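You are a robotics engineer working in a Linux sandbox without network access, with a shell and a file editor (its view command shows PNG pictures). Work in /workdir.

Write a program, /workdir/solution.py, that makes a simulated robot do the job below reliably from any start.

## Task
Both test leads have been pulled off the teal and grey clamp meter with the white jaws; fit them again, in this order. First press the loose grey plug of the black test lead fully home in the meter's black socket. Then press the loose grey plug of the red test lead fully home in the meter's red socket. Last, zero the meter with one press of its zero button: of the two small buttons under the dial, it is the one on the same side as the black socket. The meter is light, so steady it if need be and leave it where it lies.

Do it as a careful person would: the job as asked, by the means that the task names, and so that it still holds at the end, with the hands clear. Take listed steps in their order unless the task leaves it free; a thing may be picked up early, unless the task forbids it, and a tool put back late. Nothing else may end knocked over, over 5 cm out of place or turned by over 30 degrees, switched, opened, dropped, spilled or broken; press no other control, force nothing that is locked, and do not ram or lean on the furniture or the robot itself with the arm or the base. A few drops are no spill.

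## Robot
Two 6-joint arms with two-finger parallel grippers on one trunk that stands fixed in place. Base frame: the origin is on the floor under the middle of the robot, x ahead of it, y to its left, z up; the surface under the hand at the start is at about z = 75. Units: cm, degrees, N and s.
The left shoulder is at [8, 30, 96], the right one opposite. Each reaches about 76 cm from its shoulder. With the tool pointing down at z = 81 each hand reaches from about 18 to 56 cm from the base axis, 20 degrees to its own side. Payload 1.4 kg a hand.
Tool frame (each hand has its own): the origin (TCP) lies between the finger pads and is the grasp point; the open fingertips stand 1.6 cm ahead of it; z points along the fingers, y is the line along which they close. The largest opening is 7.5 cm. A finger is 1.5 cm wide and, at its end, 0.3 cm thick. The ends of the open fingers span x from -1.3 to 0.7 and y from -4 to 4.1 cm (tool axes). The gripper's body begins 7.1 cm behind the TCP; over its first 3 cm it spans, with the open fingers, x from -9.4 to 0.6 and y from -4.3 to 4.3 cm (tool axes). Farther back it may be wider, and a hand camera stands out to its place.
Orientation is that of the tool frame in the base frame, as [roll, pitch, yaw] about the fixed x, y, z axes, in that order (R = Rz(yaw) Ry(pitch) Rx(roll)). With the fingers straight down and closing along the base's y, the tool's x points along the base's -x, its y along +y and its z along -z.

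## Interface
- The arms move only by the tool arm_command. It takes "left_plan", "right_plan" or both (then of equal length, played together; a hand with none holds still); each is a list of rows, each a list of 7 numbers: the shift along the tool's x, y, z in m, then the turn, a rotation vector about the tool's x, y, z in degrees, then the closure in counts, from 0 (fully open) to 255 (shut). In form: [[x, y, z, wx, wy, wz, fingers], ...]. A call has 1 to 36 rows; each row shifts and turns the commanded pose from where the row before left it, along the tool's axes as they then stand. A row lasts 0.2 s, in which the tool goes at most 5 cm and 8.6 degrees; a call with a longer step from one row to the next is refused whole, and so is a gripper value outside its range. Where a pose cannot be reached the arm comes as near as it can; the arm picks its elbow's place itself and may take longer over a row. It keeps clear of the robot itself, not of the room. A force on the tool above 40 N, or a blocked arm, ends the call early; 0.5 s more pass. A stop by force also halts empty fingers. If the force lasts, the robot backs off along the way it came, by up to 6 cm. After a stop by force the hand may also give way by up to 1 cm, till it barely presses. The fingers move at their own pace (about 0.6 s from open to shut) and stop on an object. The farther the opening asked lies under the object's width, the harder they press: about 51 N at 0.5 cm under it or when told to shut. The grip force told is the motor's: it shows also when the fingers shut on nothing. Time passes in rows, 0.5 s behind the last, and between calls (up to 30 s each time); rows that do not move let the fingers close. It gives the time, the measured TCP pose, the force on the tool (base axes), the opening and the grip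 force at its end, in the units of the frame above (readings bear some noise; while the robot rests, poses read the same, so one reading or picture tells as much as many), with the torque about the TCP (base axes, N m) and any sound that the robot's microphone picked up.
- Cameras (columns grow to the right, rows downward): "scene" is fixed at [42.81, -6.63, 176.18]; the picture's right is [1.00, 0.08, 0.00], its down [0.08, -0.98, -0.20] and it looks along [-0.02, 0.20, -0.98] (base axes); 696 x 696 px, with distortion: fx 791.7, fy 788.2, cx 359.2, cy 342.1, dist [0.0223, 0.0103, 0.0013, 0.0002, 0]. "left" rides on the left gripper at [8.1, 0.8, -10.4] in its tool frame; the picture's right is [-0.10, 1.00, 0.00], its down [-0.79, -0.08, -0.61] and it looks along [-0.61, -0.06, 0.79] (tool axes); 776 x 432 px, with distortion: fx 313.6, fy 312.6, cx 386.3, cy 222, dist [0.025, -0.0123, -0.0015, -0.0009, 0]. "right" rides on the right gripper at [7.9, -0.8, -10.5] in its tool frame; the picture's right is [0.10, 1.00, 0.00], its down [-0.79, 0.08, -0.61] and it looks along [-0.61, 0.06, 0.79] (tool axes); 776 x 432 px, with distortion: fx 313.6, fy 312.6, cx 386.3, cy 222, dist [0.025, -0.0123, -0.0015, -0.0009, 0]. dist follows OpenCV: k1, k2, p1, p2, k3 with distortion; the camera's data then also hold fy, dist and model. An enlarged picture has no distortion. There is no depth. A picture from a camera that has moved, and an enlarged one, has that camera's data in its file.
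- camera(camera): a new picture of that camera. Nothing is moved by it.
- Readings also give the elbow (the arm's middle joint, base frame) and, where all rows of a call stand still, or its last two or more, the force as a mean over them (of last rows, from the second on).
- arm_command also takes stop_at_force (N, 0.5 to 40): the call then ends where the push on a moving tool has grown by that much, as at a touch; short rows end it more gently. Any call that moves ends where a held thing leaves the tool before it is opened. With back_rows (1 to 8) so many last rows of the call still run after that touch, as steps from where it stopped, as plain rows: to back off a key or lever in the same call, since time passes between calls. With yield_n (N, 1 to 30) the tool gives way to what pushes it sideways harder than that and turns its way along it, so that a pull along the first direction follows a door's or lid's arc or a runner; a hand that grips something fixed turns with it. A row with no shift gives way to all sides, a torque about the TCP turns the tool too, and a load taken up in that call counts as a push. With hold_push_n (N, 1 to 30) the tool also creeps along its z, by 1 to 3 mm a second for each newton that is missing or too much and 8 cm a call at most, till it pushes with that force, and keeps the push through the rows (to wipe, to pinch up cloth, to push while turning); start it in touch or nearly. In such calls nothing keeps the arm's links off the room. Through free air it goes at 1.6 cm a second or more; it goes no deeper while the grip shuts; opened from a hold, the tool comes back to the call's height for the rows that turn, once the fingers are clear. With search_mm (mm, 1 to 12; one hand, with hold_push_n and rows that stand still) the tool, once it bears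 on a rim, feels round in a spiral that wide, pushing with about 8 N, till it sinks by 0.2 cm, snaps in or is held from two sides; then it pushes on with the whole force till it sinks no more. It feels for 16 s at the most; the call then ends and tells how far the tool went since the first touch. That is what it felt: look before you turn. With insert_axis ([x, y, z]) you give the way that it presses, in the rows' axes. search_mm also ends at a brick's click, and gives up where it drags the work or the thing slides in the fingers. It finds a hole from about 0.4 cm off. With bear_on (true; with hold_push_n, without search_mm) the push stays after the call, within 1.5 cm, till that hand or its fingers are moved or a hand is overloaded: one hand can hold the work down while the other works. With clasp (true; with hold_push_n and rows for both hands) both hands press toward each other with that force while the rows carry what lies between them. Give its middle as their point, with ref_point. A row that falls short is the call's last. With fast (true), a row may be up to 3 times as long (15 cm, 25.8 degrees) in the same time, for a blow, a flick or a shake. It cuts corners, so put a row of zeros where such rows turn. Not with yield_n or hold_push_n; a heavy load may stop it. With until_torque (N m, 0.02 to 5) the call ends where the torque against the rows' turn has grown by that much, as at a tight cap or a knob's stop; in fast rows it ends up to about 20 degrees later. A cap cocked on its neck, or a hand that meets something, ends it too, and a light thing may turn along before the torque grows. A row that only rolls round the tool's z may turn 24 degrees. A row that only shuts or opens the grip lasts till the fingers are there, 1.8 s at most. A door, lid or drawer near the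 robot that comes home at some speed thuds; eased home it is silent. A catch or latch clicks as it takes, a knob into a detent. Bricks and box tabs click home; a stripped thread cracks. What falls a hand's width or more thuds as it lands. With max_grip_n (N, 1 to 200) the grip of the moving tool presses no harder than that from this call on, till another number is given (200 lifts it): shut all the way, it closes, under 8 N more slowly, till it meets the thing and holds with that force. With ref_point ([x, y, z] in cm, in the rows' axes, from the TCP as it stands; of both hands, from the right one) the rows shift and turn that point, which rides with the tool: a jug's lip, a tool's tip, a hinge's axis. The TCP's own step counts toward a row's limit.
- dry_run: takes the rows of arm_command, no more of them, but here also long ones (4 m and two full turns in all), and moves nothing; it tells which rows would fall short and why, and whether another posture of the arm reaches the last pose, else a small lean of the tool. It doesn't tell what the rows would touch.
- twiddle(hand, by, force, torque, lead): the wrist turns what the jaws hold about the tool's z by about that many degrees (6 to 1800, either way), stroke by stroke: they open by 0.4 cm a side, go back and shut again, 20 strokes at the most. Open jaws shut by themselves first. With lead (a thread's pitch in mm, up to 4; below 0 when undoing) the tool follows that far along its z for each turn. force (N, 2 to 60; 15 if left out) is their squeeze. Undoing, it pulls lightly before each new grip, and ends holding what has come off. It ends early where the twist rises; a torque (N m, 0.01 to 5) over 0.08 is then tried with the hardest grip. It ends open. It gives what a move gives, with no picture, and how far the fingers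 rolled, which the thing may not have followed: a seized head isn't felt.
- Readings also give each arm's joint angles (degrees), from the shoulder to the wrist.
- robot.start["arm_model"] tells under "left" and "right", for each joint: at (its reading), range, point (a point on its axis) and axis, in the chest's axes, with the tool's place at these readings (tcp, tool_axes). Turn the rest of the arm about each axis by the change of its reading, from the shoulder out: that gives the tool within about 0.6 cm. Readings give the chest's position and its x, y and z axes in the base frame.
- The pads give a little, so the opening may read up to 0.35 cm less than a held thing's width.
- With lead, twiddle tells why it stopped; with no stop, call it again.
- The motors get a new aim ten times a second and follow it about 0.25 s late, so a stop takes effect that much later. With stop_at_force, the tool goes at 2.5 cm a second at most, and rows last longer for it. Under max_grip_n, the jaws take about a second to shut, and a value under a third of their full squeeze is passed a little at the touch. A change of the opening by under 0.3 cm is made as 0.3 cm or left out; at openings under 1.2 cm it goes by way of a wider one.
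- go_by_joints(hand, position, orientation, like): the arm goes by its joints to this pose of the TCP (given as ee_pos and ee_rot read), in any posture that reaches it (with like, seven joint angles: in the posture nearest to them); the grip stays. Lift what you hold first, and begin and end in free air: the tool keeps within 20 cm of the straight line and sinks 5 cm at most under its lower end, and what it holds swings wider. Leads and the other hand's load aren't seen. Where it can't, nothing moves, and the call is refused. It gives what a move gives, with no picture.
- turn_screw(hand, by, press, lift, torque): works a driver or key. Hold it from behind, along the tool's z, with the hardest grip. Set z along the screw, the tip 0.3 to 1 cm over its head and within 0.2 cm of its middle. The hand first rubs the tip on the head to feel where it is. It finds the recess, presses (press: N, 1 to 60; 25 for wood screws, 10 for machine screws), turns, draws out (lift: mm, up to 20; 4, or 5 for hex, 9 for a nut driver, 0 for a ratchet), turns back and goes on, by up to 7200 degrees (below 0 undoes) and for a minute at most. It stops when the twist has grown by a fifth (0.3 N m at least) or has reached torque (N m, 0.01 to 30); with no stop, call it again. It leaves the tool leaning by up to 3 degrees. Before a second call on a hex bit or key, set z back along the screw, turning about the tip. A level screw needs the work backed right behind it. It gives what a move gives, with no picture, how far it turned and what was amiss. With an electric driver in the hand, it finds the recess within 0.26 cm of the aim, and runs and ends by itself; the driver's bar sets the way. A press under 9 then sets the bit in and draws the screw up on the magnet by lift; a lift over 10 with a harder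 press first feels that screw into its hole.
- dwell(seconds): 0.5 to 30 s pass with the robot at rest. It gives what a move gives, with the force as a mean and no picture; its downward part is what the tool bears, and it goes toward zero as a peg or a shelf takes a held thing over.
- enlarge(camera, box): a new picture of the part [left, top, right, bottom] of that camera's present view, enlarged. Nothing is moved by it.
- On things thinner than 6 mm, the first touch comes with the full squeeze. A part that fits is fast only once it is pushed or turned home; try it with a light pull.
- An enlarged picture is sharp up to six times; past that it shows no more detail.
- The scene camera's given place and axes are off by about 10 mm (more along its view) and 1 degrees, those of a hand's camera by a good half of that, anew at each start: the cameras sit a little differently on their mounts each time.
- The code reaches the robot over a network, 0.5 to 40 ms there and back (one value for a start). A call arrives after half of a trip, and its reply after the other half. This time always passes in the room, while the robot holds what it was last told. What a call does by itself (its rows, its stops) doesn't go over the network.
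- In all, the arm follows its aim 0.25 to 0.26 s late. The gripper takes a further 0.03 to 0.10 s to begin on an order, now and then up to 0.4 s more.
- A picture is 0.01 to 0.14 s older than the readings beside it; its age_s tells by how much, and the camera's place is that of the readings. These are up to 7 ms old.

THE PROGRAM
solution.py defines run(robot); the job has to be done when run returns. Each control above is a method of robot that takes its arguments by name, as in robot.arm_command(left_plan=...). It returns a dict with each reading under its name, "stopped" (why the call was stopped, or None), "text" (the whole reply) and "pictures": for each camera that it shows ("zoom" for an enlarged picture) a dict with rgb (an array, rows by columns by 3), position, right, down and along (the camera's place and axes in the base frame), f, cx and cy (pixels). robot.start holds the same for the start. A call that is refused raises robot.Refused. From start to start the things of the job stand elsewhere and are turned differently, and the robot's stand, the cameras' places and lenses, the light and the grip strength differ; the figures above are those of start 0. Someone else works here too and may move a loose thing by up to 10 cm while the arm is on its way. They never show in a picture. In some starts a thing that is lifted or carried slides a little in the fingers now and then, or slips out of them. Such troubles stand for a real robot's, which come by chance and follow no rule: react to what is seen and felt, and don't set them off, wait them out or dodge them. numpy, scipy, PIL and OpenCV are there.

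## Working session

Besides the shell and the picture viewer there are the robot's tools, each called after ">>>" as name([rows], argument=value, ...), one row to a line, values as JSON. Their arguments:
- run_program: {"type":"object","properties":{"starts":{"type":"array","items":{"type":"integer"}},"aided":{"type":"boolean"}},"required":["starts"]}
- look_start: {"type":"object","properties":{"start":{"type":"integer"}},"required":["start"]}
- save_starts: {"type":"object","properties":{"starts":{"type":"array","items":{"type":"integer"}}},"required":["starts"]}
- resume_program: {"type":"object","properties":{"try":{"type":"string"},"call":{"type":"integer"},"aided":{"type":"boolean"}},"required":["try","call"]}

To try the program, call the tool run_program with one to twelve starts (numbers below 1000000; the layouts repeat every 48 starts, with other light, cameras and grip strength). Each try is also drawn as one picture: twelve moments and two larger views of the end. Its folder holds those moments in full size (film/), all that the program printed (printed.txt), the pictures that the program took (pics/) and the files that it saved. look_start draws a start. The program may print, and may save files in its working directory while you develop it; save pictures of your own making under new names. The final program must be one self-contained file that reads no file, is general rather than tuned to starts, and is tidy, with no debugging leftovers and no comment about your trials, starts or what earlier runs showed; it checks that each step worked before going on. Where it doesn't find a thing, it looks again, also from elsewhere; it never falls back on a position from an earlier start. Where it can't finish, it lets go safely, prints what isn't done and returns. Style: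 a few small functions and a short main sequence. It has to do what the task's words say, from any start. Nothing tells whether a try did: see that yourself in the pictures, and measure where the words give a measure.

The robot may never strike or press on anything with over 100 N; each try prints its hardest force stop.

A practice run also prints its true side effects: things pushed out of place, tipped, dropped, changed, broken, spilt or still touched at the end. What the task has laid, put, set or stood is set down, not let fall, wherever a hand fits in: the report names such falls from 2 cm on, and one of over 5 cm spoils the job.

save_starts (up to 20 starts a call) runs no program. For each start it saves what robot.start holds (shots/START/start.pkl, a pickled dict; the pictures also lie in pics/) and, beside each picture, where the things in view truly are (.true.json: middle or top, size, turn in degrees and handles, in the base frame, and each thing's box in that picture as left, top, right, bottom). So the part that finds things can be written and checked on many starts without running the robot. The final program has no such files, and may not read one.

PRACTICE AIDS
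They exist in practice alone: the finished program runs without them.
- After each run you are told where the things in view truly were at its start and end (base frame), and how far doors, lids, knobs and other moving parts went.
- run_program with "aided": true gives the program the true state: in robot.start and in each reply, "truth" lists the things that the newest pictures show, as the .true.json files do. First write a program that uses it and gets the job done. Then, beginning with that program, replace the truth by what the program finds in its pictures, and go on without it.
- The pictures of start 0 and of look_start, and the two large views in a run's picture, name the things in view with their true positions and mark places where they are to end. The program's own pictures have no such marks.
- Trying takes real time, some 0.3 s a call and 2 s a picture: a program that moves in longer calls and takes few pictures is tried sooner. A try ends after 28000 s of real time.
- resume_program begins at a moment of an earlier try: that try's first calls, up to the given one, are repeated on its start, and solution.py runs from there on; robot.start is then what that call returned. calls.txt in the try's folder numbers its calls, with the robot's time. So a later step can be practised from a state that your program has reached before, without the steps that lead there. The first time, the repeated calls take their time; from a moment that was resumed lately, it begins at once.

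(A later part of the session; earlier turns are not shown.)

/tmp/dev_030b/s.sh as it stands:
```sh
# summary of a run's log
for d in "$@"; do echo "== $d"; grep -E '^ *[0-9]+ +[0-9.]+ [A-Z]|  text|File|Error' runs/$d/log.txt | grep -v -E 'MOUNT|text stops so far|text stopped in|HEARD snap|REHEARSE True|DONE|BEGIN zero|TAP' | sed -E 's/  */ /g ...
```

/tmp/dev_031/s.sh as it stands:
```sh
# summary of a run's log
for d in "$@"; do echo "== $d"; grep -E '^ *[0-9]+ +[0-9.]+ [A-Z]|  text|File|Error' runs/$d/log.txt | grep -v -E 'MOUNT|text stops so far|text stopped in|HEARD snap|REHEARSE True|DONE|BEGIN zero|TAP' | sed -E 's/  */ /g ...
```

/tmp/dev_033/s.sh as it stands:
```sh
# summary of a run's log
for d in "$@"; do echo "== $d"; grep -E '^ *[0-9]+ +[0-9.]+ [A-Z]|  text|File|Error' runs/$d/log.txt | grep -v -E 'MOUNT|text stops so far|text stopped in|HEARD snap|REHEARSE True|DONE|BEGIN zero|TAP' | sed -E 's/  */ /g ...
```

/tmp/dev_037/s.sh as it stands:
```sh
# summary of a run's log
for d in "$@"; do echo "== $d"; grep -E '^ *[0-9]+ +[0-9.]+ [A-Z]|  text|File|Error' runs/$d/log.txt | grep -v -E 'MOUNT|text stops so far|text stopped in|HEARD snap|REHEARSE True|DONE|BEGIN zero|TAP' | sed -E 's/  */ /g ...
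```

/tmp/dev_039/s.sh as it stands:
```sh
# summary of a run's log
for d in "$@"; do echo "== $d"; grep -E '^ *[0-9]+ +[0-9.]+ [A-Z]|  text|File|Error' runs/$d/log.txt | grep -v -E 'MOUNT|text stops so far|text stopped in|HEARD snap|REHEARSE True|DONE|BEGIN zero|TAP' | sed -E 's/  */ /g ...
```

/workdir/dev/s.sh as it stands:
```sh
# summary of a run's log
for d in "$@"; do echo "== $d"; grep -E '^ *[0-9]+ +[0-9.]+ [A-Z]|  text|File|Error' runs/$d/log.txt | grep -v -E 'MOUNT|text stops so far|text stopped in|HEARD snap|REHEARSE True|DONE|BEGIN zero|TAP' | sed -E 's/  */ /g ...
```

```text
truly, parts that move: meter zero button slides from 0 (shut) to 1 (open) mm: -0 at the start, -0 to 0.6 on the way, -0 at the end; needle point three turns from 0 (shut) to -6 (open) degrees: 0.2 at the start, 0.2 to 0.2 on the way, 0.2 at the end; needle point two turns from 0 (shut) to -6 (open) degrees: 0.2 at the start, 0.2 to 0.2 on the way, 0.2 at the end; probe needle four slides from 0 (shut) to 12 (open) mm: 0 at the start, 0 to 0 on the way, 0 at the end; needle post seven turns from 0 (shut) to 25 (open) degrees: 0 at the start, 0 to 0 on the way, 0 at the end; needle post six turns from 0 (shut) to 25 (open) degrees: 0 at the start, 0 to 0 on the way, 0 at the end; needle post five turns from 0 (shut) to 25 (open) degrees: 0 at the start, 0 to 0 on the way, 0 at the end; ribbon cable turns from 0 (shut) to 80 (open) degrees: -0 at the start, -0 to -0 on the way, -0 at the end

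start 307: the program ran to its end; ended at 350 s after 202 calls; force stops 0; side effects: none; picture: runs/041_start307/film.png
truly, at the start (base frame, cm): black meter plug middle [29.7, 5.1, 75.6], turned -158.0 degrees; clamp meter middle [60.0, 0.4, 76.5], turned -91.0 degrees; red meter plug middle [41.7, -10.9, 75.6], turned 80.0 degrees; meter zero button middle [53.6, 1.6, 78.1], slid to -0.0 (shut 0.0, open 0.1); circuit board middle [43.6, -31.6, 78.6], turned 177.0 degrees; board holder middle [43.6, -31.6, 77.9], turned 177.0 degrees; probe station middle [42.8, -35.5, 76.4], turned 176.0 degrees; needle point three middle [44.6, -38.0, 78.8], turned to 0.2 degrees (shut 0.0, open -6.0); needle point two middle [45.9, -38.2, 78.8], turned to 0.2 degrees (shut 0.0, open -6.0); probe needle four middle [42.2, -40.4, 78.9], slid to 0.0 (shut 0.0, open 1.2); needle post six middle [39.5, -40.5, 78.7], turned to 0.0 degrees (shut 0.0, open 25.0); needle post seven middle [38.1, -40.4, 78.7], turned to 0.0 degrees (shut 0.0, open 25.0); red hook-up wire middle [46.8, -23.6, 78.3]; needle post five middle [40.9, -40.5, 78.7], turned to 0.0 degrees (shut 0.0, open 25.0); blue hook-up wire middle [46.3, -23.4, 78.1]; needle point one middle [46.9, -38.2, 78.8], turned to 0.2 degrees (shut 0.0, open -6.0)
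truly, at the end (base frame, cm): black meter plug middle [51.1, 0.7, 79.7], turned -62.0 degrees; clamp meter middle [60.0, 0.4, 76.5], turned -91.0 degrees; red meter plug middle [49.0, -2.1, 79.0], turned -100.0 degrees; meter zero button middle [53.6, 1.6, 78.1], slid to -0.0 (shut 0.0, open 0.1); probe needle seven middle [36.8, -44.1, 78.9], slid to 0.0 (shut 0.0, open 1.2); probe needle six middle [38.3, -44.5, 79.0], slid to 0.0 (shut 0.0, open 1.2); needle post seven middle [38.1, -40.4, 78.7], turned to 0.0 degrees (shut 0.0, open 25.0); probe needle five middle [39.2, -44.4, 78.9], slid to 0.0 (shut 0.0, open 1.2); needle post six middle [39.5, -40.5, 78.7], turned to 0.0 degrees (shut 0.0, open 25.0); needle post five middle [40.9, -40.5, 78.7], turned to 0.0 degrees (shut 0.0, open 25.0); probe needle three middle [42.0, -45.6, 79.0], slid to 0.0 (shut 0.0, open 0.4); probe needle four middle [42.2, -40.4, 78.9], slid to 0.0 (shut 0.0, open 1.2); needle post four middle [42.4, -40.7, 78.7], turned to 0.0 degrees (shut 0.0, open 25.0); test lead clip middle [43.6, -46.4, 79.7], turned 176.0 degrees; probe needle two middle [43.8, -45.6, 79.0], slid to 0.0 (shut 0.0, open 0.4); red test lead middle [35.2, -57.5, 75.9]
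truly, parts that move: meter zero button slides from 0 (shut) to 1 (open) mm: -0 at the start, -0 to 1 on the way, -0 at the end; needle point three turns from 0 (shut) to -6 (open) degrees: 0.2 at the start, 0.2 to 0.2 on the way, 0.2 at the end; needle point two turns from 0 (shut) to -6 (open) degrees: 0.2 at the start, 0.2 to 0.2 on the way, 0.2 at the end; probe needle four slides from 0 (shut) to 12 (open) mm: 0 at the start, 0 to 0 on the way, 0 at the end; needle post six turns from 0 (shut) to 25 (open) degrees: 0 at the start, 0 to 0 on the way, 0 at the end; needle post seven turns from 0 (shut) to 25 (open) degrees: 0 at the start, 0 to 0 on the way, 0 at the end; needle post five turns from 0 (shut) to 25 (open) degrees: 0 at the start, 0 to 0 on the way, 0 at the end; needle point one turns from 0 (shut) to -6 (open) degrees: 0.2 at the start, 0.2 to 0.2 on the way, 0.2 at the end

start 308: the program ran to its end; ended at 223 s after 149 calls; force stops 0; side effects: none; picture: runs/041_start308/film.png
truly, at the start (base frame, cm): black meter plug middle [42.1, 2.8, 75.9], turned 59.0 degrees; clamp meter middle [70.5, -11.0, 76.5], turned -110.0 degrees; red meter plug middle [46.5, -5.4, 75.6], turned -18.0 degrees; meter zero button middle [64.9, -7.7, 78.1], slid to -0.0 (shut 0.0, open 0.1); red hook-up wire middle [46.8, -28.6, 78.3]; blue hook-up wire middle [46.3, -28.4, 78.0]; black hook-up wire middle [47.0, -28.6, 78.0]; circuit board middle [43.6, -36.6, 78.6], turned 177.0 degrees; red test probe middle [38.1, -28.0, 75.6], turned -87.0 degrees; black test probe middle [41.0, -26.7, 75.6], turned -85.0 degrees; board holder middle [43.6, -36.6, 77.9], turned 177.0 degrees; orange hook-up wire middle [47.5, -28.8, 77.7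]; teal hook-up wire middle [47.8, -28.9, 77.4]; probe station middle [42.8, -40.5, 76.4], turned 176.0 degrees; ribbon cable middle [52.2, -27.6, 77.0], turned to 0.3 degrees (shut 0.0, open 80.0); needle point three middle [44.6, -43.0, 78.8], turned to 0.2 degrees (shut 0.0, open -6.0)
truly, at the end (base frame, cm): black meter plug middle [62.0, -5.5, 79.7], turned 38.0 degrees; clamp meter middle [70.4, -11.0, 76.5], turned -110.0 degrees; red meter plug middle [62.2, -7.7, 79.0], turned 61.0 degrees; meter zero button middle [64.7, -7.8, 78.1], slid to -0.0 (shut 0.0, open 0.1); probe needle seven middle [36.8, -49.1, 78.9], slid to 0.0 (shut 0.0, open 1.2); needle post seven middle [38.1, -45.4, 78.7], turned to 0.0 degrees (shut 0.0, open 25.0); probe needle six middle [38.3, -49.5, 79.0], slid to 0.0 (shut 0.0, open 1.2); needle post six middle [39.5, -45.5, 78.7], turned to 0.0 degrees (shut 0.0, open 25.0); probe needle five middle [39.2, -49.4, 78.9], slid to 0.0 (shut 0.0, open 1.2); needle post five middle [40.9, -45.5, 78.7], turned to 0.0 degrees (shut 0.0, open 25.0); probe needle four middle [42.2, -45.4, 78.9], slid to 0.0 (shut 0.0, open 1.2); needle post four middle [42.4, -45.7, 78.7], turned to 0.0 degrees (shut 0.0, open 25.0); probe needle three middle [42.0, -50.6, 79.0], slid to 0.0 (shut 0.0, open 0.4); test lead clip middle [43.6, -51.4, 79.7], turned 176.0 degrees; needle post three middle [43.9, -45.8, 78.7], turned to 0.0 degrees (shut 0.0, open 25.0); probe needle two middle [43.8, -50.6, 79.0], slid to 0.0 (shut 0.0, open 0.4)
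truly, parts that move: meter zero button slides from 0 (shut) to 1 (open) mm: -0 at the start, -0 to 1 on the way, -0 at the end; ribbon cable turns from 0 (shut) to 80 (open) degrees: 0.3 at the start, -0.1 to 0.3 on the way, -0.1 at the end; needle point three turns from 0 (shut) to -6 (open) degrees: 0.2 at the start, 0.2 to 0.2 on the way, 0.2 at the end; probe needle seven slides from 0 (shut) to 12 (open) mm: 0 at the start, 0 to 0 on the way, 0 at the end; needle post seven turns from 0 (shut) to 25 (open) degrees: 0 at the start, 0 to 0 on the way, 0 at the end; probe needle six slides from 0 (shut) to 12 (open) mm: 0 at the start, 0 to 0 on the way, 0 at the end; needle post six turns from 0 (shut) to 25 (open) degrees: 0 at the start, 0 to 0 on the way, 0 at the end; probe needle five slides from 0 (shut) to 12 (open) mm: 0 at the start, 0 to 0 on the way, 0 at the end

start 309: the program ran to its end; ended at 205 s after 137 calls; force stops 0; side effects: none; picture: runs/041_start309/film.png
truly, at the start (base frame, cm): black meter plug middle [44.4, 7.2, 75.9], turned 46.0 degrees; clamp meter middle [53.4, 18.5, 76.5], turned -1.0 degrees; red meter plug middle [45.7, -12.7, 75.6], turned -20.0 degrees; meter zero button middle [52.2, 12.1, 78.1], slid to -0.0 (shut 0.0, open 0.1); circuit board middle [43.6, -31.6, 78.6], turned 177.0 degrees; board holder middle [43.6, -31.6, 77.9], turned 177.0 degrees; probe station middle [42.8, -35.5, 76.4], turned 176.0 degrees; needle point three middle [44.6, -38.0, 78.8], turned to 0.2 degrees (shut 0.0, open -6.0); red hook-up wire middle [46.8, -23.6, 78.3]; blue hook-up wire middle [46.3, -23.4, 78.1]; needle point two middle [45.9, -38.2, 78.8], turned to 0.2 degrees (shut 0.0, open -6.0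); needle post seven middle [38.1, -40.4, 78.7], turned to 0.0 degrees (shut 0.0, open 25.0); needle post six middle [39.5, -40.5, 78.7], turned to 0.0 degrees (shut 0.0, open 25.0); probe needle four middle [42.2, -40.4, 78.9], slid to 0.0 (shut 0.0, open 1.2); needle post five middle [40.9, -40.5, 78.7], turned to 0.0 degrees (shut 0.0, open 25.0); black hook-up wire middle [47.0, -23.6, 78.0]
truly, at the end (base frame, cm): black meter plug middle [50.9, 8.8, 79.7], turned 148.0 degrees; clamp meter middle [53.4, 18.5, 76.5], turned -1.0 degrees; red meter plug middle [54.2, 6.7, 79.0], turned -69.0 degrees; meter zero button middle [52.2, 12.1, 78.1], slid to -0.0 (shut 0.0, open 0.1); probe needle seven middle [36.8, -44.1, 78.9], slid to 0.0 (shut 0.0, open 1.2); probe needle six middle [38.3, -44.5, 79.0], slid to 0.0 (shut 0.0, open 1.2); probe needle five middle [39.2, -44.4, 78.9], slid to 0.0 (shut 0.0, open 1.2); needle post seven middle [38.1, -40.4, 78.7], turned to 0.0 degrees (shut 0.0, open 25.0); needle post six middle [39.5, -40.5, 78.7], turned to 0.0 degrees (shut 0.0, open 25.0); needle post five middle [40.9, -40.5, 78.7], turned to 0.0 degrees (shut 0.0, open 25.0); probe needle three middle [42.0, -45.6, 79.0], slid to 0.0 (shut 0.0, open 0.4); test lead clip middle [43.6, -46.4, 79.7], turned 176.0 degrees; probe needle four middle [42.2, -40.4, 78.9], slid to 0.0 (shut 0.0, open 1.2); red test lead middle [35.2, -57.5, 75.9]; needle post four middle [42.4, -40.7, 78.7], turned to 0.0 degrees (shut 0.0, open 25.0); probe needle two middle [43.8, -45.6, 79.0], slid to 0.0 (shut 0.0, open 0.4)
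truly, parts that move: meter zero button slides from 0 (shut) to 1 (open) mm: -0 at the start, -0 to 1 on the way, -0 at the end; needle point three turns from 0 (shut) to -6 (open) degrees: 0.2 at the start, 0.2 to 0.2 on the way, 0.2 at the end; needle point two turns from 0 (shut) to -6 (open) degrees: 0.2 at the start, 0.2 to 0.2 on the way, 0.2 at the end; needle post seven turns from 0 (shut) to 25 (open) degrees: 0 at the start, 0 to 0 on the way, 0 at the end; needle post six turns from 0 (shut) to 25 (open) degrees: 0 at the start, 0 to 0 on the way, 0 at the end; probe needle four slides from 0 (shut) to 12 (open) mm: 0 at the start, 0 to 0 on the way, 0 at the end; needle post five turns from 0 (shut) to 25 (open) degrees: 0 at the start, 0 to 0 on the way, 0 at the end; ribbon cable turns from 0 (shut) to 80 (open) degrees: -0 at the start, -0 to -0 on the way, -0 at the end

start 310: the program ran to its end; ended at 219 s after 156 calls; force stops 0; side effects: none; picture: runs/041_start310/film.png
truly, at the start (base frame, cm): black meter plug middle [28.8, 22.1, 76.3], turned 158.0 degrees; clamp meter middle [43.0, 15.6, 76.7], turned -21.0 degrees; red meter plug middle [43.6, -4.6, 75.6], turned 76.0 degrees; meter zero button middle [39.6, 10.0, 78.5], slid to -0.0 (shut 0.0, open 0.1); needle point three middle [39.6, -33.0, 78.8], turned to 0.2 degrees (shut 0.0, open -6.0); needle point two middle [40.9, -33.2, 78.8], turned to 0.2 degrees (shut 0.0, open -6.0); needle point one middle [41.9, -33.2, 78.8], turned to 0.2 degrees (shut 0.0, open -6.0); circuit board middle [38.6, -26.6, 78.6], turned 177.0 degrees; probe needle four middle [37.2, -35.4, 78.9], slid to 0.0 (shut 0.0, open 1.2); needle post three middle [38.9, -35.8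, 78.7], turned to 0.0 degrees (shut 0.0, open 25.0); needle post four middle [37.4, -35.7, 78.7], turned to 0.0 degrees (shut 0.0, open 25.0); board holder middle [38.6, -26.6, 77.9], turned 177.0 degrees; needle post two middle [40.4, -36.0, 78.7], turned to 0.1 degrees (shut 0.0, open 25.0); probe station middle [37.8, -30.5, 76.4], turned 176.0 degrees; needle post five middle [35.9, -35.5, 78.7], turned to 0.0 degrees (shut 0.0, open 25.0); needle post one middle [41.8, -36.2, 78.7], turned to 0.0 degrees (shut 0.0, open 9.0)
truly, at the end (base frame, cm): black meter plug middle [37.2, 7.1, 80.1], turned 139.0 degrees; clamp meter middle [43.1, 15.5, 76.7], turned -22.0 degrees; red meter plug middle [41.9, 4.7, 79.5], turned -13.0 degrees; meter zero button middle [39.7, 9.9, 78.5], slid to -0.0 (shut 0.0, open 0.1); probe needle seven middle [31.8, -39.1, 78.9], slid to 0.0 (shut 0.0, open 1.2); probe needle six middle [33.3, -39.5, 79.0], slid to 0.0 (shut 0.0, open 1.2); probe needle five middle [34.2, -39.4, 78.9], slid to 0.0 (shut 0.0, open 1.2); probe needle three middle [37.0, -40.6, 79.0], slid to 0.0 (shut 0.0, open 0.4); needle post seven middle [33.1, -35.4, 78.7], turned to 0.0 degrees (shut 0.0, open 25.0); red test lead middle [30.2, -52.5, 75.9]; test lead clip middle [38.6, -41.4, 79.7], turned 176.0 degrees; needle post six middle [34.5, -35.5, 78.7], turned to 0.0 degrees (shut 0.0, open 25.0); probe needle two middle [38.8, -40.6, 79.0], slid to 0.0 (shut 0.0, open 0.4); needle post five middle [35.9, -35.5, 78.7], turned to 0.0 degrees (shut 0.0, open 25.0); crocodile clip lever middle [36.7, -44.0, 75.7], turned to -0.0 degrees (shut 0.0, open 20.0); probe needle four middle [37.2, -35.4, 78.9], slid to 0.0 (shut 0.0, open 1.2)
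truly, parts that move: meter zero button slides from 0 (shut) to 1 (open) mm: -0 at the start, -0 to 0.6 on the way, -0 at the end; needle point three turns from 0 (shut) to -6 (open) degrees: 0.2 at the start, 0.2 to 0.2 on the way, 0.2 at the end; needle point two turns from 0 (shut) to -6 (open) degrees: 0.2 at the start, 0.2 to 0.2 on the way, 0.2 at the end; needle point one turns from 0 (shut) to -6 (open) degrees: 0.2 at the start, 0.2 to 0.2 on the way, 0.2 at the end; probe needle four slides from 0 (shut) to 12 (open) mm: 0 at the start, 0 to 0 on the way, 0 at the end; needle post three turns from 0 (shut) to 25 (open) degrees: 0 at the start, 0 to 0 on the way, 0 at the end; needle post four turns from 0 (shut) to 25 (open) degrees: 0 at the start, 0 to 0 on the way, 0 at the end; needle post two turns from 0 (shut) to 25 (open) degrees: 0.1 at the start, 0.1 to 0.1 on the way, 0.1 at the end

start 311: the program ran to its end; ended at 273 s after 179 calls; force stops 0; side effects: none; picture: runs/041_start311/film.png
truly, at the start (base frame, cm): black meter plug middle [40.1, -0.7, 76.2], turned -162.0 degrees; clamp meter middle [38.7, 8.6, 76.5], turned 76.0 degrees; red meter plug middle [43.8, -7.5, 75.7], turned 145.0 degrees; meter zero button middle [44.7, 6.0, 78.1], slid to -0.0 (shut 0.0, open 0.1); circuit board middle [38.6, -31.6, 78.6], turned 177.0 degrees; board holder middle [38.6, -31.6, 77.9], turned 177.0 degrees; red hook-up wire middle [41.8, -23.6, 78.3]; needle point three middle [39.6, -38.0, 78.8], turned to 0.2 degrees (shut 0.0, open -6.0); needle point two middle [40.9, -38.2, 78.8], turned to 0.2 degrees (shut 0.0, open -6.0); blue hook-up wire middle [41.3, -23.4, 78.1]; black hook-up wire middle [42.0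, -23.6, 78.0]; probe station middle [37.8, -35.5, 76.4], turned 176.0 degrees; needle point one middle [41.9, -38.2, 78.8], turned to 0.2 degrees (shut 0.0, open -6.0); orange hook-up wire middle [42.5, -23.8, 77.7]; teal hook-up wire middle [42.8, -23.9, 77.4]; probe needle four middle [37.2, -40.4, 78.9], slid to 0.0 (shut 0.0, open 1.2)
truly, at the end (base frame, cm): black meter plug middle [47.8, 3.8, 79.7], turned -123.0 degrees; clamp meter middle [38.7, 8.6, 76.5], turned 75.0 degrees; red meter plug middle [50.4, 6.9, 79.0], turned 18.0 degrees; meter zero button middle [44.7, 5.9, 78.1], slid to -0.0 (shut 0.0, open 0.1); probe needle seven middle [31.8, -44.1, 78.9], slid to 0.0 (shut 0.0, open 1.2); probe needle six middle [33.3, -44.5, 79.0], slid to 0.0 (shut 0.0, open 1.2); probe needle five middle [34.2, -44.4, 78.9], slid to 0.0 (shut 0.0, open 1.2); needle post seven middle [33.1, -40.4, 78.7], turned to 0.0 degrees (shut 0.0, open 25.0); needle post six middle [34.5, -40.5, 78.7], turned to 0.0 degrees (shut 0.0, open 25.0); probe needle three middle [37.0, -45.6, 79.0], slid to 0.0 (shut 0.0, open 0.4); needle post five middle [35.9, -40.5, 78.7], turned to 0.0 degrees (shut 0.0, open 25.0); test lead clip middle [38.6, -46.4, 79.7], turned 176.0 degrees; probe needle four middle [37.2, -40.4, 78.9], slid to 0.0 (shut 0.0, open 1.2); needle post four middle [37.4, -40.7, 78.7], turned to 0.0 degrees (shut 0.0, open 25.0); probe needle two middle [38.8, -45.6, 79.0], slid to 0.0 (shut 0.0, open 0.4); needle post three middle [38.9, -40.8, 78.7], turned to 0.0 degrees (shut 0.0, open 25.0)
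truly, parts that move: meter zero button slides from 0 (shut) to 1 (open) mm: -0 at the start, -0 to 1 on the way, -0 at the end; needle point three turns from 0 (shut) to -6 (open) degrees: 0.2 at the start, 0.2 to 0.2 on the way, 0.2 at the end; needle point two turns from 0 (shut) to -6 (open) degrees: 0.2 at the start, 0.2 to 0.2 on the way, 0.2 at the end; needle point one turns from 0 (shut) to -6 (open) degrees: 0.2 at the start, 0.2 to 0.2 on the way, 0.2 at the end; probe needle four slides from 0 (shut) to 12 (open) mm: 0 at the start, 0 to 0 on the way, 0 at the end; ribbon cable turns from 0 (shut) to 80 (open) degrees: -0 at the start, -0 to -0 on the way, -0 at the end; ribbon cable turns from 0 (shut) to 80 (open) degrees: -0.1 at the start, -0.1 to -0.1 on the way, -0.1 at the end; ribbon cable turns from 0 (shut) to 80 (open) degrees: 0.1 at the start, 0.1 to 0.1 on the way, 0.1 at the end
```

```bash
cd /workdir; ls runs | tail -20; for s in 300 301 302 303 304 305 306 307 308 309 310 311; do echo -n "$s: "; grep HEARD runs/041_start$s/log.txt | grep -o click | wc -l; done; wc -l dev/p*.py
```

```text
040_start292
040_start293
040_start294
040_start295
040_start296
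040_start297
040_start298
040_start299
041_start300
041_start301
041_start302
041_start303
041_start304
041_start305
041_start306
041_start307
041_start308
041_start309
041_start310
041_start311
300: 1
301: 1
302: 1
303: 0
304: 0
305: 1
306: 1
307: 1
308: 1
309: 1
310: 1
311: 1
  100 dev/p1_geom.py
   57 dev/p2_shapes.py
  437 dev/p3_vision.py
  248 dev/p4_arm.py
  406 dev/p5_plan.py
  480 dev/p6_job.py
 1728 total
```

```bash
cd /workdir; cat dev/p6_job.py
```

```text
# ---------------------------------------------------------------- looking and reaching

class Bench:
    """The cameras, the arms, and what is known, has been done, is being tried, and has failed;
    `meter` is the meter's pose for the scene camera, `meters` that for each arm, and `home` where it has to stay."""

    def __init__(self, robot):
        self.link = Link(robot)
        self.scene, self.arms = Camera(self.link, "scene"), {side: Arm(self.link, side) for side in SHOULDER}
        self.meter = self.home = self.spots = self.plug = self.lead = self.hindrance = self.detour = None
        self.meters, self.seated, self.zeroed, self.hauls, self.trying, self.failed = {}, {}, False, 0, {}, []

    def failures(self, what):
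        return sum(name == what for name, _ in self.failed)

    def doubt(self, what, poses):
        """A cost on poses like those that have failed."""
        return sum(8 * ramp(degrees_between(poses, T), 45, 0) for name, T in self.failed if name == what)

    def seated_parts(self):
        return [apply(seat, part) for colour, seat in self.seated.items() for part in PLUGS[colour].values()]

    def solids(self, meter):
        return meter_solids(meter) + [solid for colour, seat in self.seated.items() for solid in plug_solids(colour, meter @ seat)]

    def set_drift(self, arm, drift):
        """Most of a drift along the bench is the scene camera's error, so it also holds for an arm that has seen nothing yet."""
        arm.drift, other = np.clip(drift, -4, 4), self.arms[OTHER[arm.side]]
        self.meters[arm.side] = frame(self.meter[:3, 3] + arm.drift, arm.lean @ self.meter[:3, :3])
        if arm.drift[:2].any() and not other.drift.any():
            self.set_drift(other, arm.drift * [0.9, 0.7, 0])

    def sight_meter(self, arm):
        """Find the meter with the camera of a hand that hovers over it."""
        target = Target(arm, THE_METER, self.meters[arm.side], self.seated_parts())
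        self.set_drift(arm, (target.pose - self.meter)[:3, 3])
        self.meters[arm.side], arm.lean = target.pose, turn(np.degrees(np.cross(self.meter[:3, 2], target.pose[:3, 2])))
        return target

    def park(self, arm):
        """Take an arm out of the way, by a detour if it would sweep the other one."""
        rest, other = tool((25, 45 * arm.outward, 94), 35 * arm.outward, 15), self.arms[OTHER[arm.side]]

        def cost(via):
            path = np.vstack([route(arm.side, arm.aim, via), route(arm.side, via, rest)])
            gaps = apart(limb(arm.side, path, arm.gap), limb(other.side, other.pose, other.gap))
            return np.maximum(3.5 - gaps, 0).sum() + (0.2 * norm(via - arm.aim) + shortfall(leeway(arm.side, via), 5)) * (norm(via - arm.aim) > 0)

        for goal in min(shifted(arm.aim, block((0, -5), np.array([0, 10, 20]) * arm.outward, (0, 8, 16))), key=cost), rest:
            if norm((arm.aim - goal)[:3, 3]) > 3:
                arm.travel(goal)

    def make_room(self):
        """Where the arms block each other, part them by small shifts."""
        def room(move):
            arm, pose = move
            other = self.arms[OTHER[arm.side]]
            return apart(limb(arm.side, pose, arm.gap), limb(other.side, other.aim, other.gap)) + min(leeway(arm.side, pose), 5) / 3

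        for _ in range(4):
            moves = [(arm, pose) for arm in self.arms.values() for pose in shifted(arm.aim, block((-4, 0, 4), (-4, 0, 4), (0.5, 4))) if pose[2, 3] > TABLE + 10]
            for arm, pose in sorted(moves, key=room, reverse=True)[:10]:
                if self.rehearse((arm, between(arm.aim, pose, np.array([0.5, 1])))):
                    arm.play(steps(arm.aim, pose, 2.0))
                    break

    def use(self, side):
        self.park(self.arms[OTHER[side]])
        return self.arms[side]

    def rehearse(self, *moves):
        """Whether the robot can take its arms, one after the other, along these paths."""
        paths = {side: [arm.aim] for side, arm in self.arms.items()}
        for arm, path in moves:
            paths[arm.side] += list(path[np.linspace(0, len(path) - 1, min(len(path), 11)).astype(int)])
            paths[OTHER[arm.side]] += paths[OTHER[arm.side]][-1:] * min(len(path), 11)
        left, right = (arm.plan(paths[side][1:]) for side, arm in self.arms.items())
        return "short by" not in self.link.call("dry_run", **left, **right)["text"]

    def on_ray(self, pose, height):
        """The scene camera tells distances poorly, so a pose is moved along its ray to a known height."""
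        eye = self.scene.told[:3, 3]
        return frame(eye + (pose[:3, 3] - eye) * (height - eye[2]) / (pose[2, 3] - eye[2]), pose[:3, :3])

    def find(self, thing, covers=()):
        """Search with the scene camera, then with the camera of each hand."""
        pose = self.scene.hunt(thing, (31, 55), (-24, 0, 24), 12, covers)
        if pose is not None and thing is THE_METER:
            return self.on_ray(pose, thing.height)
        if pose is not None:
            on_meter = clearance(balls(self.on_ray(pose, TABLE + 1.5)[None, :3, 3]), meter_solids(self.meter)[:1]) < -0.3
            raised = underside(thing.name, pose) - TABLE - 3.1 * on_meter
            return pose if raised > 4 else self.on_ray(pose, pose[2, 3] - raised)
        for arm in self.arms.values():
            if pose is None:
                arm.travel(tool((30, 24 * arm.outward, 98), -45 * arm.outward, 5))
                pose = arm.hunt(thing, (24, 40, 56), np.array([-8, 8, 24]) * arm.outward, 8, covers)
                self.park(arm)
        return need(pose, f"the {thing.name} {'' if thing is THE_METER else 'plug '}is not to be seen")

    def survey(self):
        """With the hands clear, find the meter and see which plugs sit in it."""
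        for arm in self.arms.values():
            if not arm.calibrated:
                arm.calibrate()
            self.park(arm)
        meter = None if self.meter is None else self.scene.recognise(THE_METER, self.meter, 4.5)
        self.meter = self.find(THE_METER) if meter is None else self.on_ray(meter, THE_METER.height)
        for arm in self.arms.values():
            self.set_drift(arm, arm.drift)
        if "pop" in self.link.sounds and self.seated:
            for colour in [colour for colour in self.seated if not self.shows_seated(colour)] or list(self.seated)[-1:]:
                del self.seated[colour]
        self.link.sounds = ""

    def note_home(self):
        """Where the meter lies just before anything is touched is where it has to stay."""
        if self.home is None:
            meter = self.scene.recognise(THE_METER, self.meter, 11)
            self.home = self.meter if meter is None else self.on_ray(meter, THE_METER.height)

    def strayed(self):
        meter, home = self.meter, self.meter if self.home is None else self.home
        return meter is not None and bool(norm(apply(meter - home, 9.8 * X)[:2]) > 3.7 or degrees_between(level(meter), level(home)) > 22)

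    def shows_seated(self, colour):
        seat = self.meter @ self.seated[colour]
        plug = self.scene.follow(THE_PLUG[colour], seat)
        return plug is not None and norm((self.on_ray(plug, seat[2, 3]) - seat)[:3, 3]) < 0.5

    def find_plug(self, colour):
        self.plug = plug = self.find(THE_PLUG[colour], [apply(self.meter, part) for part in (JAWS, *self.seated_parts())])
        self.spots = bare_spots(self.scene.look(block((22, 62), (-32, 32), (TABLE,)), 0))
        lead = read_lead(self.scene.look(plug[None, :3, 3], 24), colour, plug, self.meter)
        self.lead = lead if lacking(colour, lead) > 3 + 10 * self.failures(colour + " draw") else drawn(colour, lead)
        self.look_ahead(colour)
        return plug, self.lead

    def look_ahead(self, colour):
        self.hindrance = hindrance(self, colour, self.lead)
        self.detour = detour_cost(self, colour, self.lead)


def check_hold(arm):
    """Make sure that the plug is still in the fingers and, unless they hide it, see whether it has shifted there since it was taken."""
    need(arm.gap > 0.25, "the plug has left the fingers")
    model, guess, taken = plug_model(arm.colour, shaded=True), arm.pose @ arm.held, arm.pose @ arm.taken
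    view = arm.look(apply(guess, THE_PLUG[arm.colour].corners), 1.0)
    pose, share, count = best_fit(view, model, [guess], REACHES[2:], slack=(0.08, 0.05, 0.08, 0.6, 0.8, 2), prior=taken)
    for least, slip, swing in (0.7, 0.4, 0), (0.5, 0.8, 18):
        if share < least or norm((pose - taken)[:3, 3]) > 0.25 and not swing:
            starts = [*pose @ frame(slip * np.array([X, -X, Z, -Z])), *pose @ frame(R=turn(np.unique(swing * np.array([Y, -Y, Z, -Z]), axis=0)))]
            other = best_fit(view, model, starts, REACHES[1:], slack=(slip, 0.1, slip, 2, 4 + swing / 3, 5 + swing / 3), prior=taken)
            if other[1] > (0.6 if norm((other[0] - guess)[:3, 3]) < 1.3 else 0.8) and other[1] * other[2] > 1.15 * share * count:
                pose, share, count = other
                arm.taken = inv(arm.pose) @ pose
    need(share > 0.2 or sum(len(points) for points, *_ in model(view, guess)) < 50, "the plug has turned in the fingers")
    if share > 0.5:
        arm.held = inv(arm.pose) @ pose


class Target:
    """A thing that one hand's camera keeps in sight; riders are parts that go with it and hide some of it."""

    def __init__(self, arm, thing, guess, riders=(), turns=()):
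        self.arm, self.thing, self.pose, self.riders, self.keeps_twist = arm, thing, guess, riders, False
        pose = arm.recognise(thing, guess, 6, self.load(), riders, turns)
        if pose is None and thing is THE_METER:
            arm.travel(hover(arm.side, hover(arm.side, arm.aim, 3), 3))
            pose = arm.hunt(thing, guess[0, 3] + np.array([-6, 6]), guess[1, 3] + np.array([-6, 6]), 6, self.load(), riders)
        elif pose is None:
            arm.travel(arm.aim @ frame((-1, 0, -3)))
            pose = arm.recognise(thing, guess, 6, (), riders, turns)
        if pose is None:
            arm.drift = arm.drift / 2
        self.update(pose)

    def load(self):
        return [apply(self.arm.pose @ self.arm.held, part) for part in PLUGS[self.arm.colour].values()] if self.arm.colour else []

    def update(self, pose):
        need(pose, f"the {'meter' if self.thing is THE_METER else 'plug'} is not where it was")
        self.pose = pose @ frame(R=spin(self.keeps_twist * bearing(pose[:3, :3].T @ self.pose[:3, 0]), Z))

    def follow(self):
        if self.arm.colour:
            check_hold(self.arm)
        self.update(self.arm.follow(self.thing, self.pose, self.load(), self.riders))


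def close_in(target, place, way, stages):
    """Bring the tool along way toward place(), both in the target's frame, correcting by sight at each stage's distance to its tolerance;
    gives the spot that the fingertips are then to go to."""
    arm, lag = target.arm, None
    for distance, tolerance in stages:
        for attempt in range(10):
            goal, direction = target.pose @ frame(-distance * way) @ place(), target.pose[:3, :3] @ way
            miss = apply(goal, TIP) - apply(arm.pose, TIP)
            ahead, aside, askew = miss @ direction, norm(np.cross(miss, direction)), degrees_between(goal, arm.pose)
            need(askew < 40, "the target has turned")
            need(leeway(arm.side, goal) > -4, "the target is out of reach")
            if lag is None or ahead + distance < 0.75 * stages[-1][0] - 0.2 or aside > 0.6 or askew > 4 + attempt / 2:
                arm.settle(shifted(goal, min(distance - 1.8, 0) * direction), direction)
                lag = (arm.aim - arm.pose)[:3, 3] @ direction
            elif ahead > 0.4 or aside > tolerance * (1 + attempt / 8):
                arm.nudge(miss - min(ahead, 0) * direction)
                need((arm.aim - arm.pose)[:3, 3] @ direction < lag + 1.8, "something is in the hand's way")
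            else:
                break
            target.follow()
        else:
            raise Trouble("the hand does not come to its place")
    return apply(goal, TIP) + distance * direction


# ---------------------------------------------------------------- the steps of the job

def reach_for(bench, colour, plug, lead):
    """Bring a hand over the plug, choosing the grasp anew from what its camera shows."""
    sides = [choose_puller(bench, colour, plug, lead)] if lacking(colour, lead) > 0 else list(SHOULDER)
    plugs, targets, arm = {side: shifted(plug, bench.arms[side].drift) for side in sides}, {}, None

    def effort(grasp):
        return grasp.cost + (degrees_between(plugs[grasp.side] @ grasp.tool, arm.pose) / 50 if arm is bench.arms[grasp.side] else 4)

    for _ in range(5):
        grasp = need(min(grasps(bench, colour, plugs, lead), key=effort, default=None), "no hand can take the plug")
        side, bench.trying = grasp.side, {colour + grasp.side: grasp.tool}
        if arm is bench.arms[side] and degrees_between(plugs[side] @ grasp.tool, arm.pose) < 25:
            return targets[side], grasp
        arm = bench.use(side)
        arm.opening = grasp.opening
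        arm.travel(hover(side, plugs[side] @ grasp.tool))
        targets[side] = Target(arm, THE_PLUG[colour], plugs[side], turns=RESTING)
        seen = targets[side].pose
        if abs(seen[2, 3] - plug[2, 3]) > 2.5:
            plug = bench.on_ray(plug, seen[2, 3] - arm.drift[2])
        bench.set_drift(arm, (seen - plug)[:3, 3])
        bench.look_ahead(colour)
        plugs = {name: targets[name].pose if name in targets else frame(plug[:3, 3] + bench.arms[name].drift, seen[:3, :3]) for name in sides}
    raise Trouble("the plug looks different from every side")


def take(target, grasp):
    """Close in on a plug and shut the fingers on it."""
    arm, by_barrel = target.arm, grasp.sequel == "seat"
    arm.opening, target.keeps_twist = grasp.opening, by_barrel
    arm.advance(close_in(target, lambda: grasp.tool, grasp.way, [(2.3, 0.15)]), 0 if by_barrel else 0.2)
    planned = inv(grasp.shut)
    seen = planned @ grasp.tool @ inv(arm.pose) @ target.pose
    arm.grip(0)
    for _ in range(2):
        if by_barrel and arm.gap > 1.08:
            arm.grip(arm.gap + 0.5)
            arm.grip(0)
    need(0.8 < arm.gap <= 1.08 if by_barrel else 0.3 < arm.gap < 1.6, "the fingers did not shut on the plug alone")
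    pitch = spin(turn_of(seen[:3, :3] @ planned[:3, :3].T)[1], Y)
    arm.held = arm.taken = frame(planned[:3, 3] + (seen - planned)[:3, 3] * [1, 0, 1], pitch @ planned[:3, :3])
    arm.colour = target.thing.name


def hold_meter(bench, arm, hold):
    arm.opening, bench.trying["hold"] = 7.5, hold
    arm.travel(hover(arm.side, bench.meters[arm.side] @ hold, HOVER + 1))
    arm.advance(close_in(bench.sight_meter(arm), lambda: hold, -Z, [(3.2, 0.25)]), 0)
    arm.grip(0)
    need(arm.gap > 3, "the fingers did not shut on the meter")


def put_back(bench):
    """Slide the meter back if the stiff leads have dragged it off."""
    bench.hauls += 1
    arm = bench.use(min(SHOULDER, key=lambda side: choose_haul(bench, side)[0]))
    cost, hold, goal = choose_haul(bench, arm.side)
    need(cost < HOPELESS, "no hand can take hold of the meter")
    hold_meter(bench, arm, hold)
    arm.play(steps(arm.aim, shifted(goal, arm.drift) @ inv(shifted(level(bench.meter), arm.drift)) @ arm.aim, 0.7, 2.5))
    arm.release()


def draw_lead(bench, arm, plug, lead):
    """Draw more of a pinned lead out from under the meter, if the other hand has room to steady the meter."""
    helper, drift = bench.arms[OTHER[arm.side]], (arm.aim @ arm.held - plug)[:3, 3]
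    helper.opening = 7.5

    def clear(hold, wait, shift):
        wait, hold = shifted(wait, drift), bench.meter @ hold
        hold = shifted(hold, 2 * unit((wait - hold)[:3, 3]))
        return bench.rehearse((arm, wait[None]), (helper, route(helper.side, helper.aim, shifted(hold, HOVER * Z))),
                              (helper, hold[None]), (arm, between(wait, shift @ wait, np.linspace(0, 1, 5))))

    cost, hold, wait, shift = choose_pull(bench, arm.side, arm.colour, arm.held, plug, lead, clear)
    if cost < HOPELESS:
        bench.trying[arm.colour + " draw"] = hold
        arm.play(steps(arm.aim, shifted(wait, drift), 1.0, 4))
        hold_meter(bench, helper, hold)
        arm.slide(shift[:3, 3], 0.7)
        arm.slide(-2 * unit(shift[:3, 3]))
        helper.release()
        bench.park(helper)
    else:
        arm.rise(3 * Z)
    bench.lead = drawn(arm.colour, lead)


def hand_over(bench, giver, lead, straight):
    """Hold the plug up by its tail, and take it by its barrel with the other hand; gives that hand and its heading for a straight lead."""
    taker = bench.arms[OTHER[giver.side]]
    taker.opening = 2.2

    def clear(plug, grasp):
        way_in = route(taker.side, taker.aim, plug @ stand_off(grasp))
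        return apart(limb(taker.side, way_in, 2.2), limb(giver.side, plug @ inv(giver.held), 0.7)).min() > 4 and bench.rehearse(
            (giver, route(giver.side, giver.aim, plug @ inv(giver.held))), (taker, way_in), (taker, plug @ frame(np.outer((4, 0, -1), Z)) @ grasp))

    cost, plug, grasp = choose_meeting(bench, giver.side, giver.colour, giver.held, lead, straight, clear)
    need(cost < HOPELESS, "the hands cannot meet")
    bench.trying["meeting"] = plug
    giver.travel(plug @ inv(giver.held), 3.0)
    check_hold(giver)
    plug = giver.pose @ giver.held
    taker.travel(plug @ stand_off(grasp), 2.5)
    target = Target(taker, THE_PLUG[giver.colour], plug, [apply(inv(giver.held), part) for part in finger_parts(giver.gap).values()])
    bench.set_drift(taker, giver.drift + (target.pose - plug)[:3, 3])
    take(target, Grasp(0, taker.side, 2.2, grasp, grasp, -Z, "seat"))
    giver.way, taker.way, straight = giver.pose[:3, 2], None, turned_with(straight, giver.pose, plug, grasp)
    giver.release()
    bench.park(giver)
    return taker, straight


def carry(bench, arm, lead, straight):
    """Bring the held plug over its socket, choosing its turn anew from what the camera shows, and a slight slant if that helps
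    the arm to reach; gives the meter in sight and the seat."""
    meter, slants = None, np.array([0, -4, 4])
    for _ in range(5):
        check_hold(arm)
        costs = seat_costs(bench, arm.side, arm.colour, arm.held @ frame(R=spin(slants, Y)), lead, np.array([straight]))
        seats = SEATS[arm.colour] @ frame(R=spin(-slants, Y))[:, None]
        turning = degrees_between(meter.pose @ seats, arm.pose @ arm.held) if meter else 0
        cost, seat = cheapest(costs + 0.9 * abs(slants)[:, None] + np.minimum(turning / 8, 12), seats)
        need(cost < min(HOPELESS, bench.detour + 30), "the socket is out of reach with this grasp")
        over = hover(arm.side, bench.meters[arm.side] @ seat @ inv(arm.held), 4.5)
        if meter and degrees_between(over, arm.pose) < 25 and norm((over - arm.pose)[:3, 3]) < 5.5:
            return meter, seat
        arm.travel(over, 3.0)
        meter = bench.sight_meter(arm)
        bench.look_ahead(arm.colour)
    raise Trouble("the meter does not stay in its place")


def push_in(meter, seat):
    """Line the plug up with its socket and push, a few times over. The camera tells poorly how near the plug is,
    so it is pushed if it shows in line with the socket; one that misses comes to rest on the face, which tells the camera's error."""
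    arm, error = meter.arm, 0.09
    sight = unit((seat @ inv(arm.held) @ arm.mount @ arm.lens - seat)[:3, 3])

    def place():
        pose = shifted(seat, error * sight) @ inv(arm.held)
        need(clearance(hand(pose, 1), meter_solids(np.eye(4))) > -0.3, "the plug has turned so that the hand would touch the meter")
        return pose

    for _ in range(3):
        arm.advance(close_in(meter, place, -Z, [(1.8, 0.4), (0.65, 0.12)]), 0.5)
        for force, tolerance in (17, 0.27), (22, 0.16), (26, 0.16):
            meter.follow()
            base = (inv(meter.pose) @ arm.pose @ arm.held)[:3, 3]
            if norm(np.cross(base - seat[:3, 3] - 0.12 * Z, sight)) > tolerance:
                break
            arm.press(arm.held[:3, 3], force)
        error = np.clip(base[2] / sight[2], -0.5, 0.5) if base[2] < (0.3 if force == 26 else 0.2) else 0.1 - error
        arm.slide(2 * Z, 0.5)


def insert(bench, meter, seat):
    """True once the held plug has snapped home."""
    arm = meter.arm
    try:
        need(arm.until("snap", lambda: push_in(meter, seat)), "it does not snap home")
    except Trouble as trouble:
        print(f"Lifting the plug again: {trouble}.")
        bench.failed.append((arm.colour + " seat", seat))
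        arm.rise(HOVER * Z)
        return False
    bench.seated[arm.colour] = level(seat)
    arm.release()
    return True


def fit_plug(bench, colour):
    plug, lead = bench.find_plug(colour)
    target, grasp = reach_for(bench, colour, plug, lead)
    bench.note_home()
    take(target, grasp)
    arm, lift = target.arm, first_lift(target.pose, lead)
    straight = heading_of(arm.pose) + lead.ease
    arm.rise(lift)
    check_hold(arm)
    if lacking(colour, lead) > 0:
        draw_lead(bench, arm, frame(plug[:3, 3] + lift, (arm.pose @ arm.held)[:3, :3]), lead)
    else:
        arm.rise(1.4 * lift + inland(bench, plug[:3, 3] + 2.4 * lift) * X)
    need(grasp.sequel != "lay down", "the plug has to be put down and taken anew")
    if grasp.sequel == "hand over":
        arm, straight = hand_over(bench, arm, lead, straight)
    start = arm.aim
    need(any(insert(bench, *carry(bench, arm, lead, straight)) for _ in range(2)), "the plug is not in yet")
    arm.withdraw(start)


def zero_meter(bench):
    arm, meter = bench.use(min(SHOULDER, key=lambda side: choose_press(bench, side)[0])), None
    arm.opening = 0
    for _ in range(3):
        cost, press = choose_press(bench, arm.side)
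        need(cost < HOPELESS, "the zero button is out of reach")
        bench.trying["press"] = press
        if meter is None or degrees_between(meter.pose @ press, arm.pose) > 20:
            arm.travel(hover(arm.side, bench.meters[arm.side] @ press))
            meter = bench.sight_meter(arm)
    dip = levers(arm.side, meter.pose @ press, TIP)[1] @ meter.pose[:3, :3]
    start = shifted(press, 0.9 * (dip / dip[2] - Z))
    bench.zeroed = arm.until("click", lambda: (close_in(meter, lambda: start, -Z, [(3.5, 0.5), (1.15, 0.2)]), arm.tap()))
    arm.flinch()
    need(bench.zeroed, "the zero button does not click")


def lay_down(bench, arm):
    """Stand the held plug on the bench, lowering it until it is borne."""
    rest, height = choose_rest(bench, arm), min(7, bench.lead.free / 3)
    bench.failed.append((arm.colour + " rest", rest))
    arm.rise(max(0.5, rest[2, 3] + height - arm.pose[2, 3]) * Z)
    arm.travel(shifted(rest, height * Z), 3.0)
    arm.settle(rest, -Z)
    for _ in range(8):
        height = arm.pose[2, 3]
        arm.nudge(-0.6 * Z)
        if height - arm.pose[2, 3] < 0.25:
            return


def let_go(bench):
    """Leave both hands empty and clear of the work."""
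    for arm in sorted(bench.arms.values(), key=lambda arm: arm.colour is not None):
        for step in (lambda: arm.colour and arm.gap > 0.25 and lay_down(bench, arm), arm.release, lambda: arm.opening < 7.5 and arm.grip(7.5), lambda: bench.park(arm)):
            for _ in range(3):
                try:
                    if "other arm" in arm.reply["text"]:
                        bench.make_room()
                    step()
                    break
                except Trouble as trouble:
                    print(f"While letting go, {trouble}.")


def still_to_do(bench):
    """What is left to do, in order: each step's name and its function."""
    steps_left = [("slide the meter back", put_back)] * bench.strayed()
    steps_left += [(f"fit the {colour} plug", partial(fit_plug, colour=colour)) for colour in PLUGS if colour not in bench.seated]
    return steps_left + [("zero the meter", zero_meter)] * (not bench.zeroed)


def run(robot):
    bench = Bench(robot)
    for _ in range(30):
        try:
            bench.survey()
            todo = [step for _, step in still_to_do(bench) if step is not put_back or bench.hauls < 5]
            if not todo:
                break
            todo[0](bench)
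        except Trouble as trouble:
            print(f"Starting this step again: {trouble}.")
            bench.failed += bench.trying.items()
        bench.trying = {}
        let_go(bench)
    if still_to_do(bench):
        print("Not done: " + ", ".join(name for name, _ in still_to_do(bench)) + ".")
```

```bash
cd /workdir; W=230 N=70 sh dev/s.sh 041_start304 | grep -v -E 'REHEARSE|SURVEY' | head -70; ls runs/041_start304 runs/041_start304/film
```

```text
== 041_start304

67 PLUG black [28.82 13.83 76.13] h-139 ease 0 
71 PRINT AGAIN: the plug is not where it was.
103 PLUG black [ 63.63 -21.73 77.72] h111 ease -154 
107 PRINT AGAIN: the plug is not where it was.
162 PLUG black [28.85 13.84 76.15] h-140 ease 1 
164 GRASP left lay down [28.47 13.78 75.77] h-138 cost 59.0 flip 0 h-55 t-8 r-0 right 0 | 171 TAKEN 0.99
174 PRINT AGAIN: the plug has to be put down and taken anew. | 174 BEGIN lay_down
193 PLUG black [30.01 11.28 75.52] h87 ease 58 
195 GRASP right hand over [30.98 11.62 76.09] h85 cost 27.1 flip 0 h85 t11 r0 right 0 | 203 TAKEN 0.51 | 206 BEGIN hand_over
208 STOPPED stopped in row 13 (right hand): the held thing left the tool; the commanded pose is now the measured one | 208 HEARD thud, thud
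208 PRINT AGAIN: the right arm has stopped in row 13 (right hand): the held thing left the tool; the commanded pose is now the measured one.
302 PLUG black [ 68.11 -21.55 70.37] h22 ease 229 
306 PRINT AGAIN: the plug is not where it was.
374 LATE
runs/041_start304:
calls.txt
film
film.png
log.pkl
log.txt
pics
printed.txt
solution.py

runs/041_start304/film:
00_0s.png
01_31s.png
02_66s.png
03_125s.png
04_164s.png
05_218s.png
06_279s.png
07_354s.png
08_452s.png
09_627s.png
10_789s.png
11_973s.png
```

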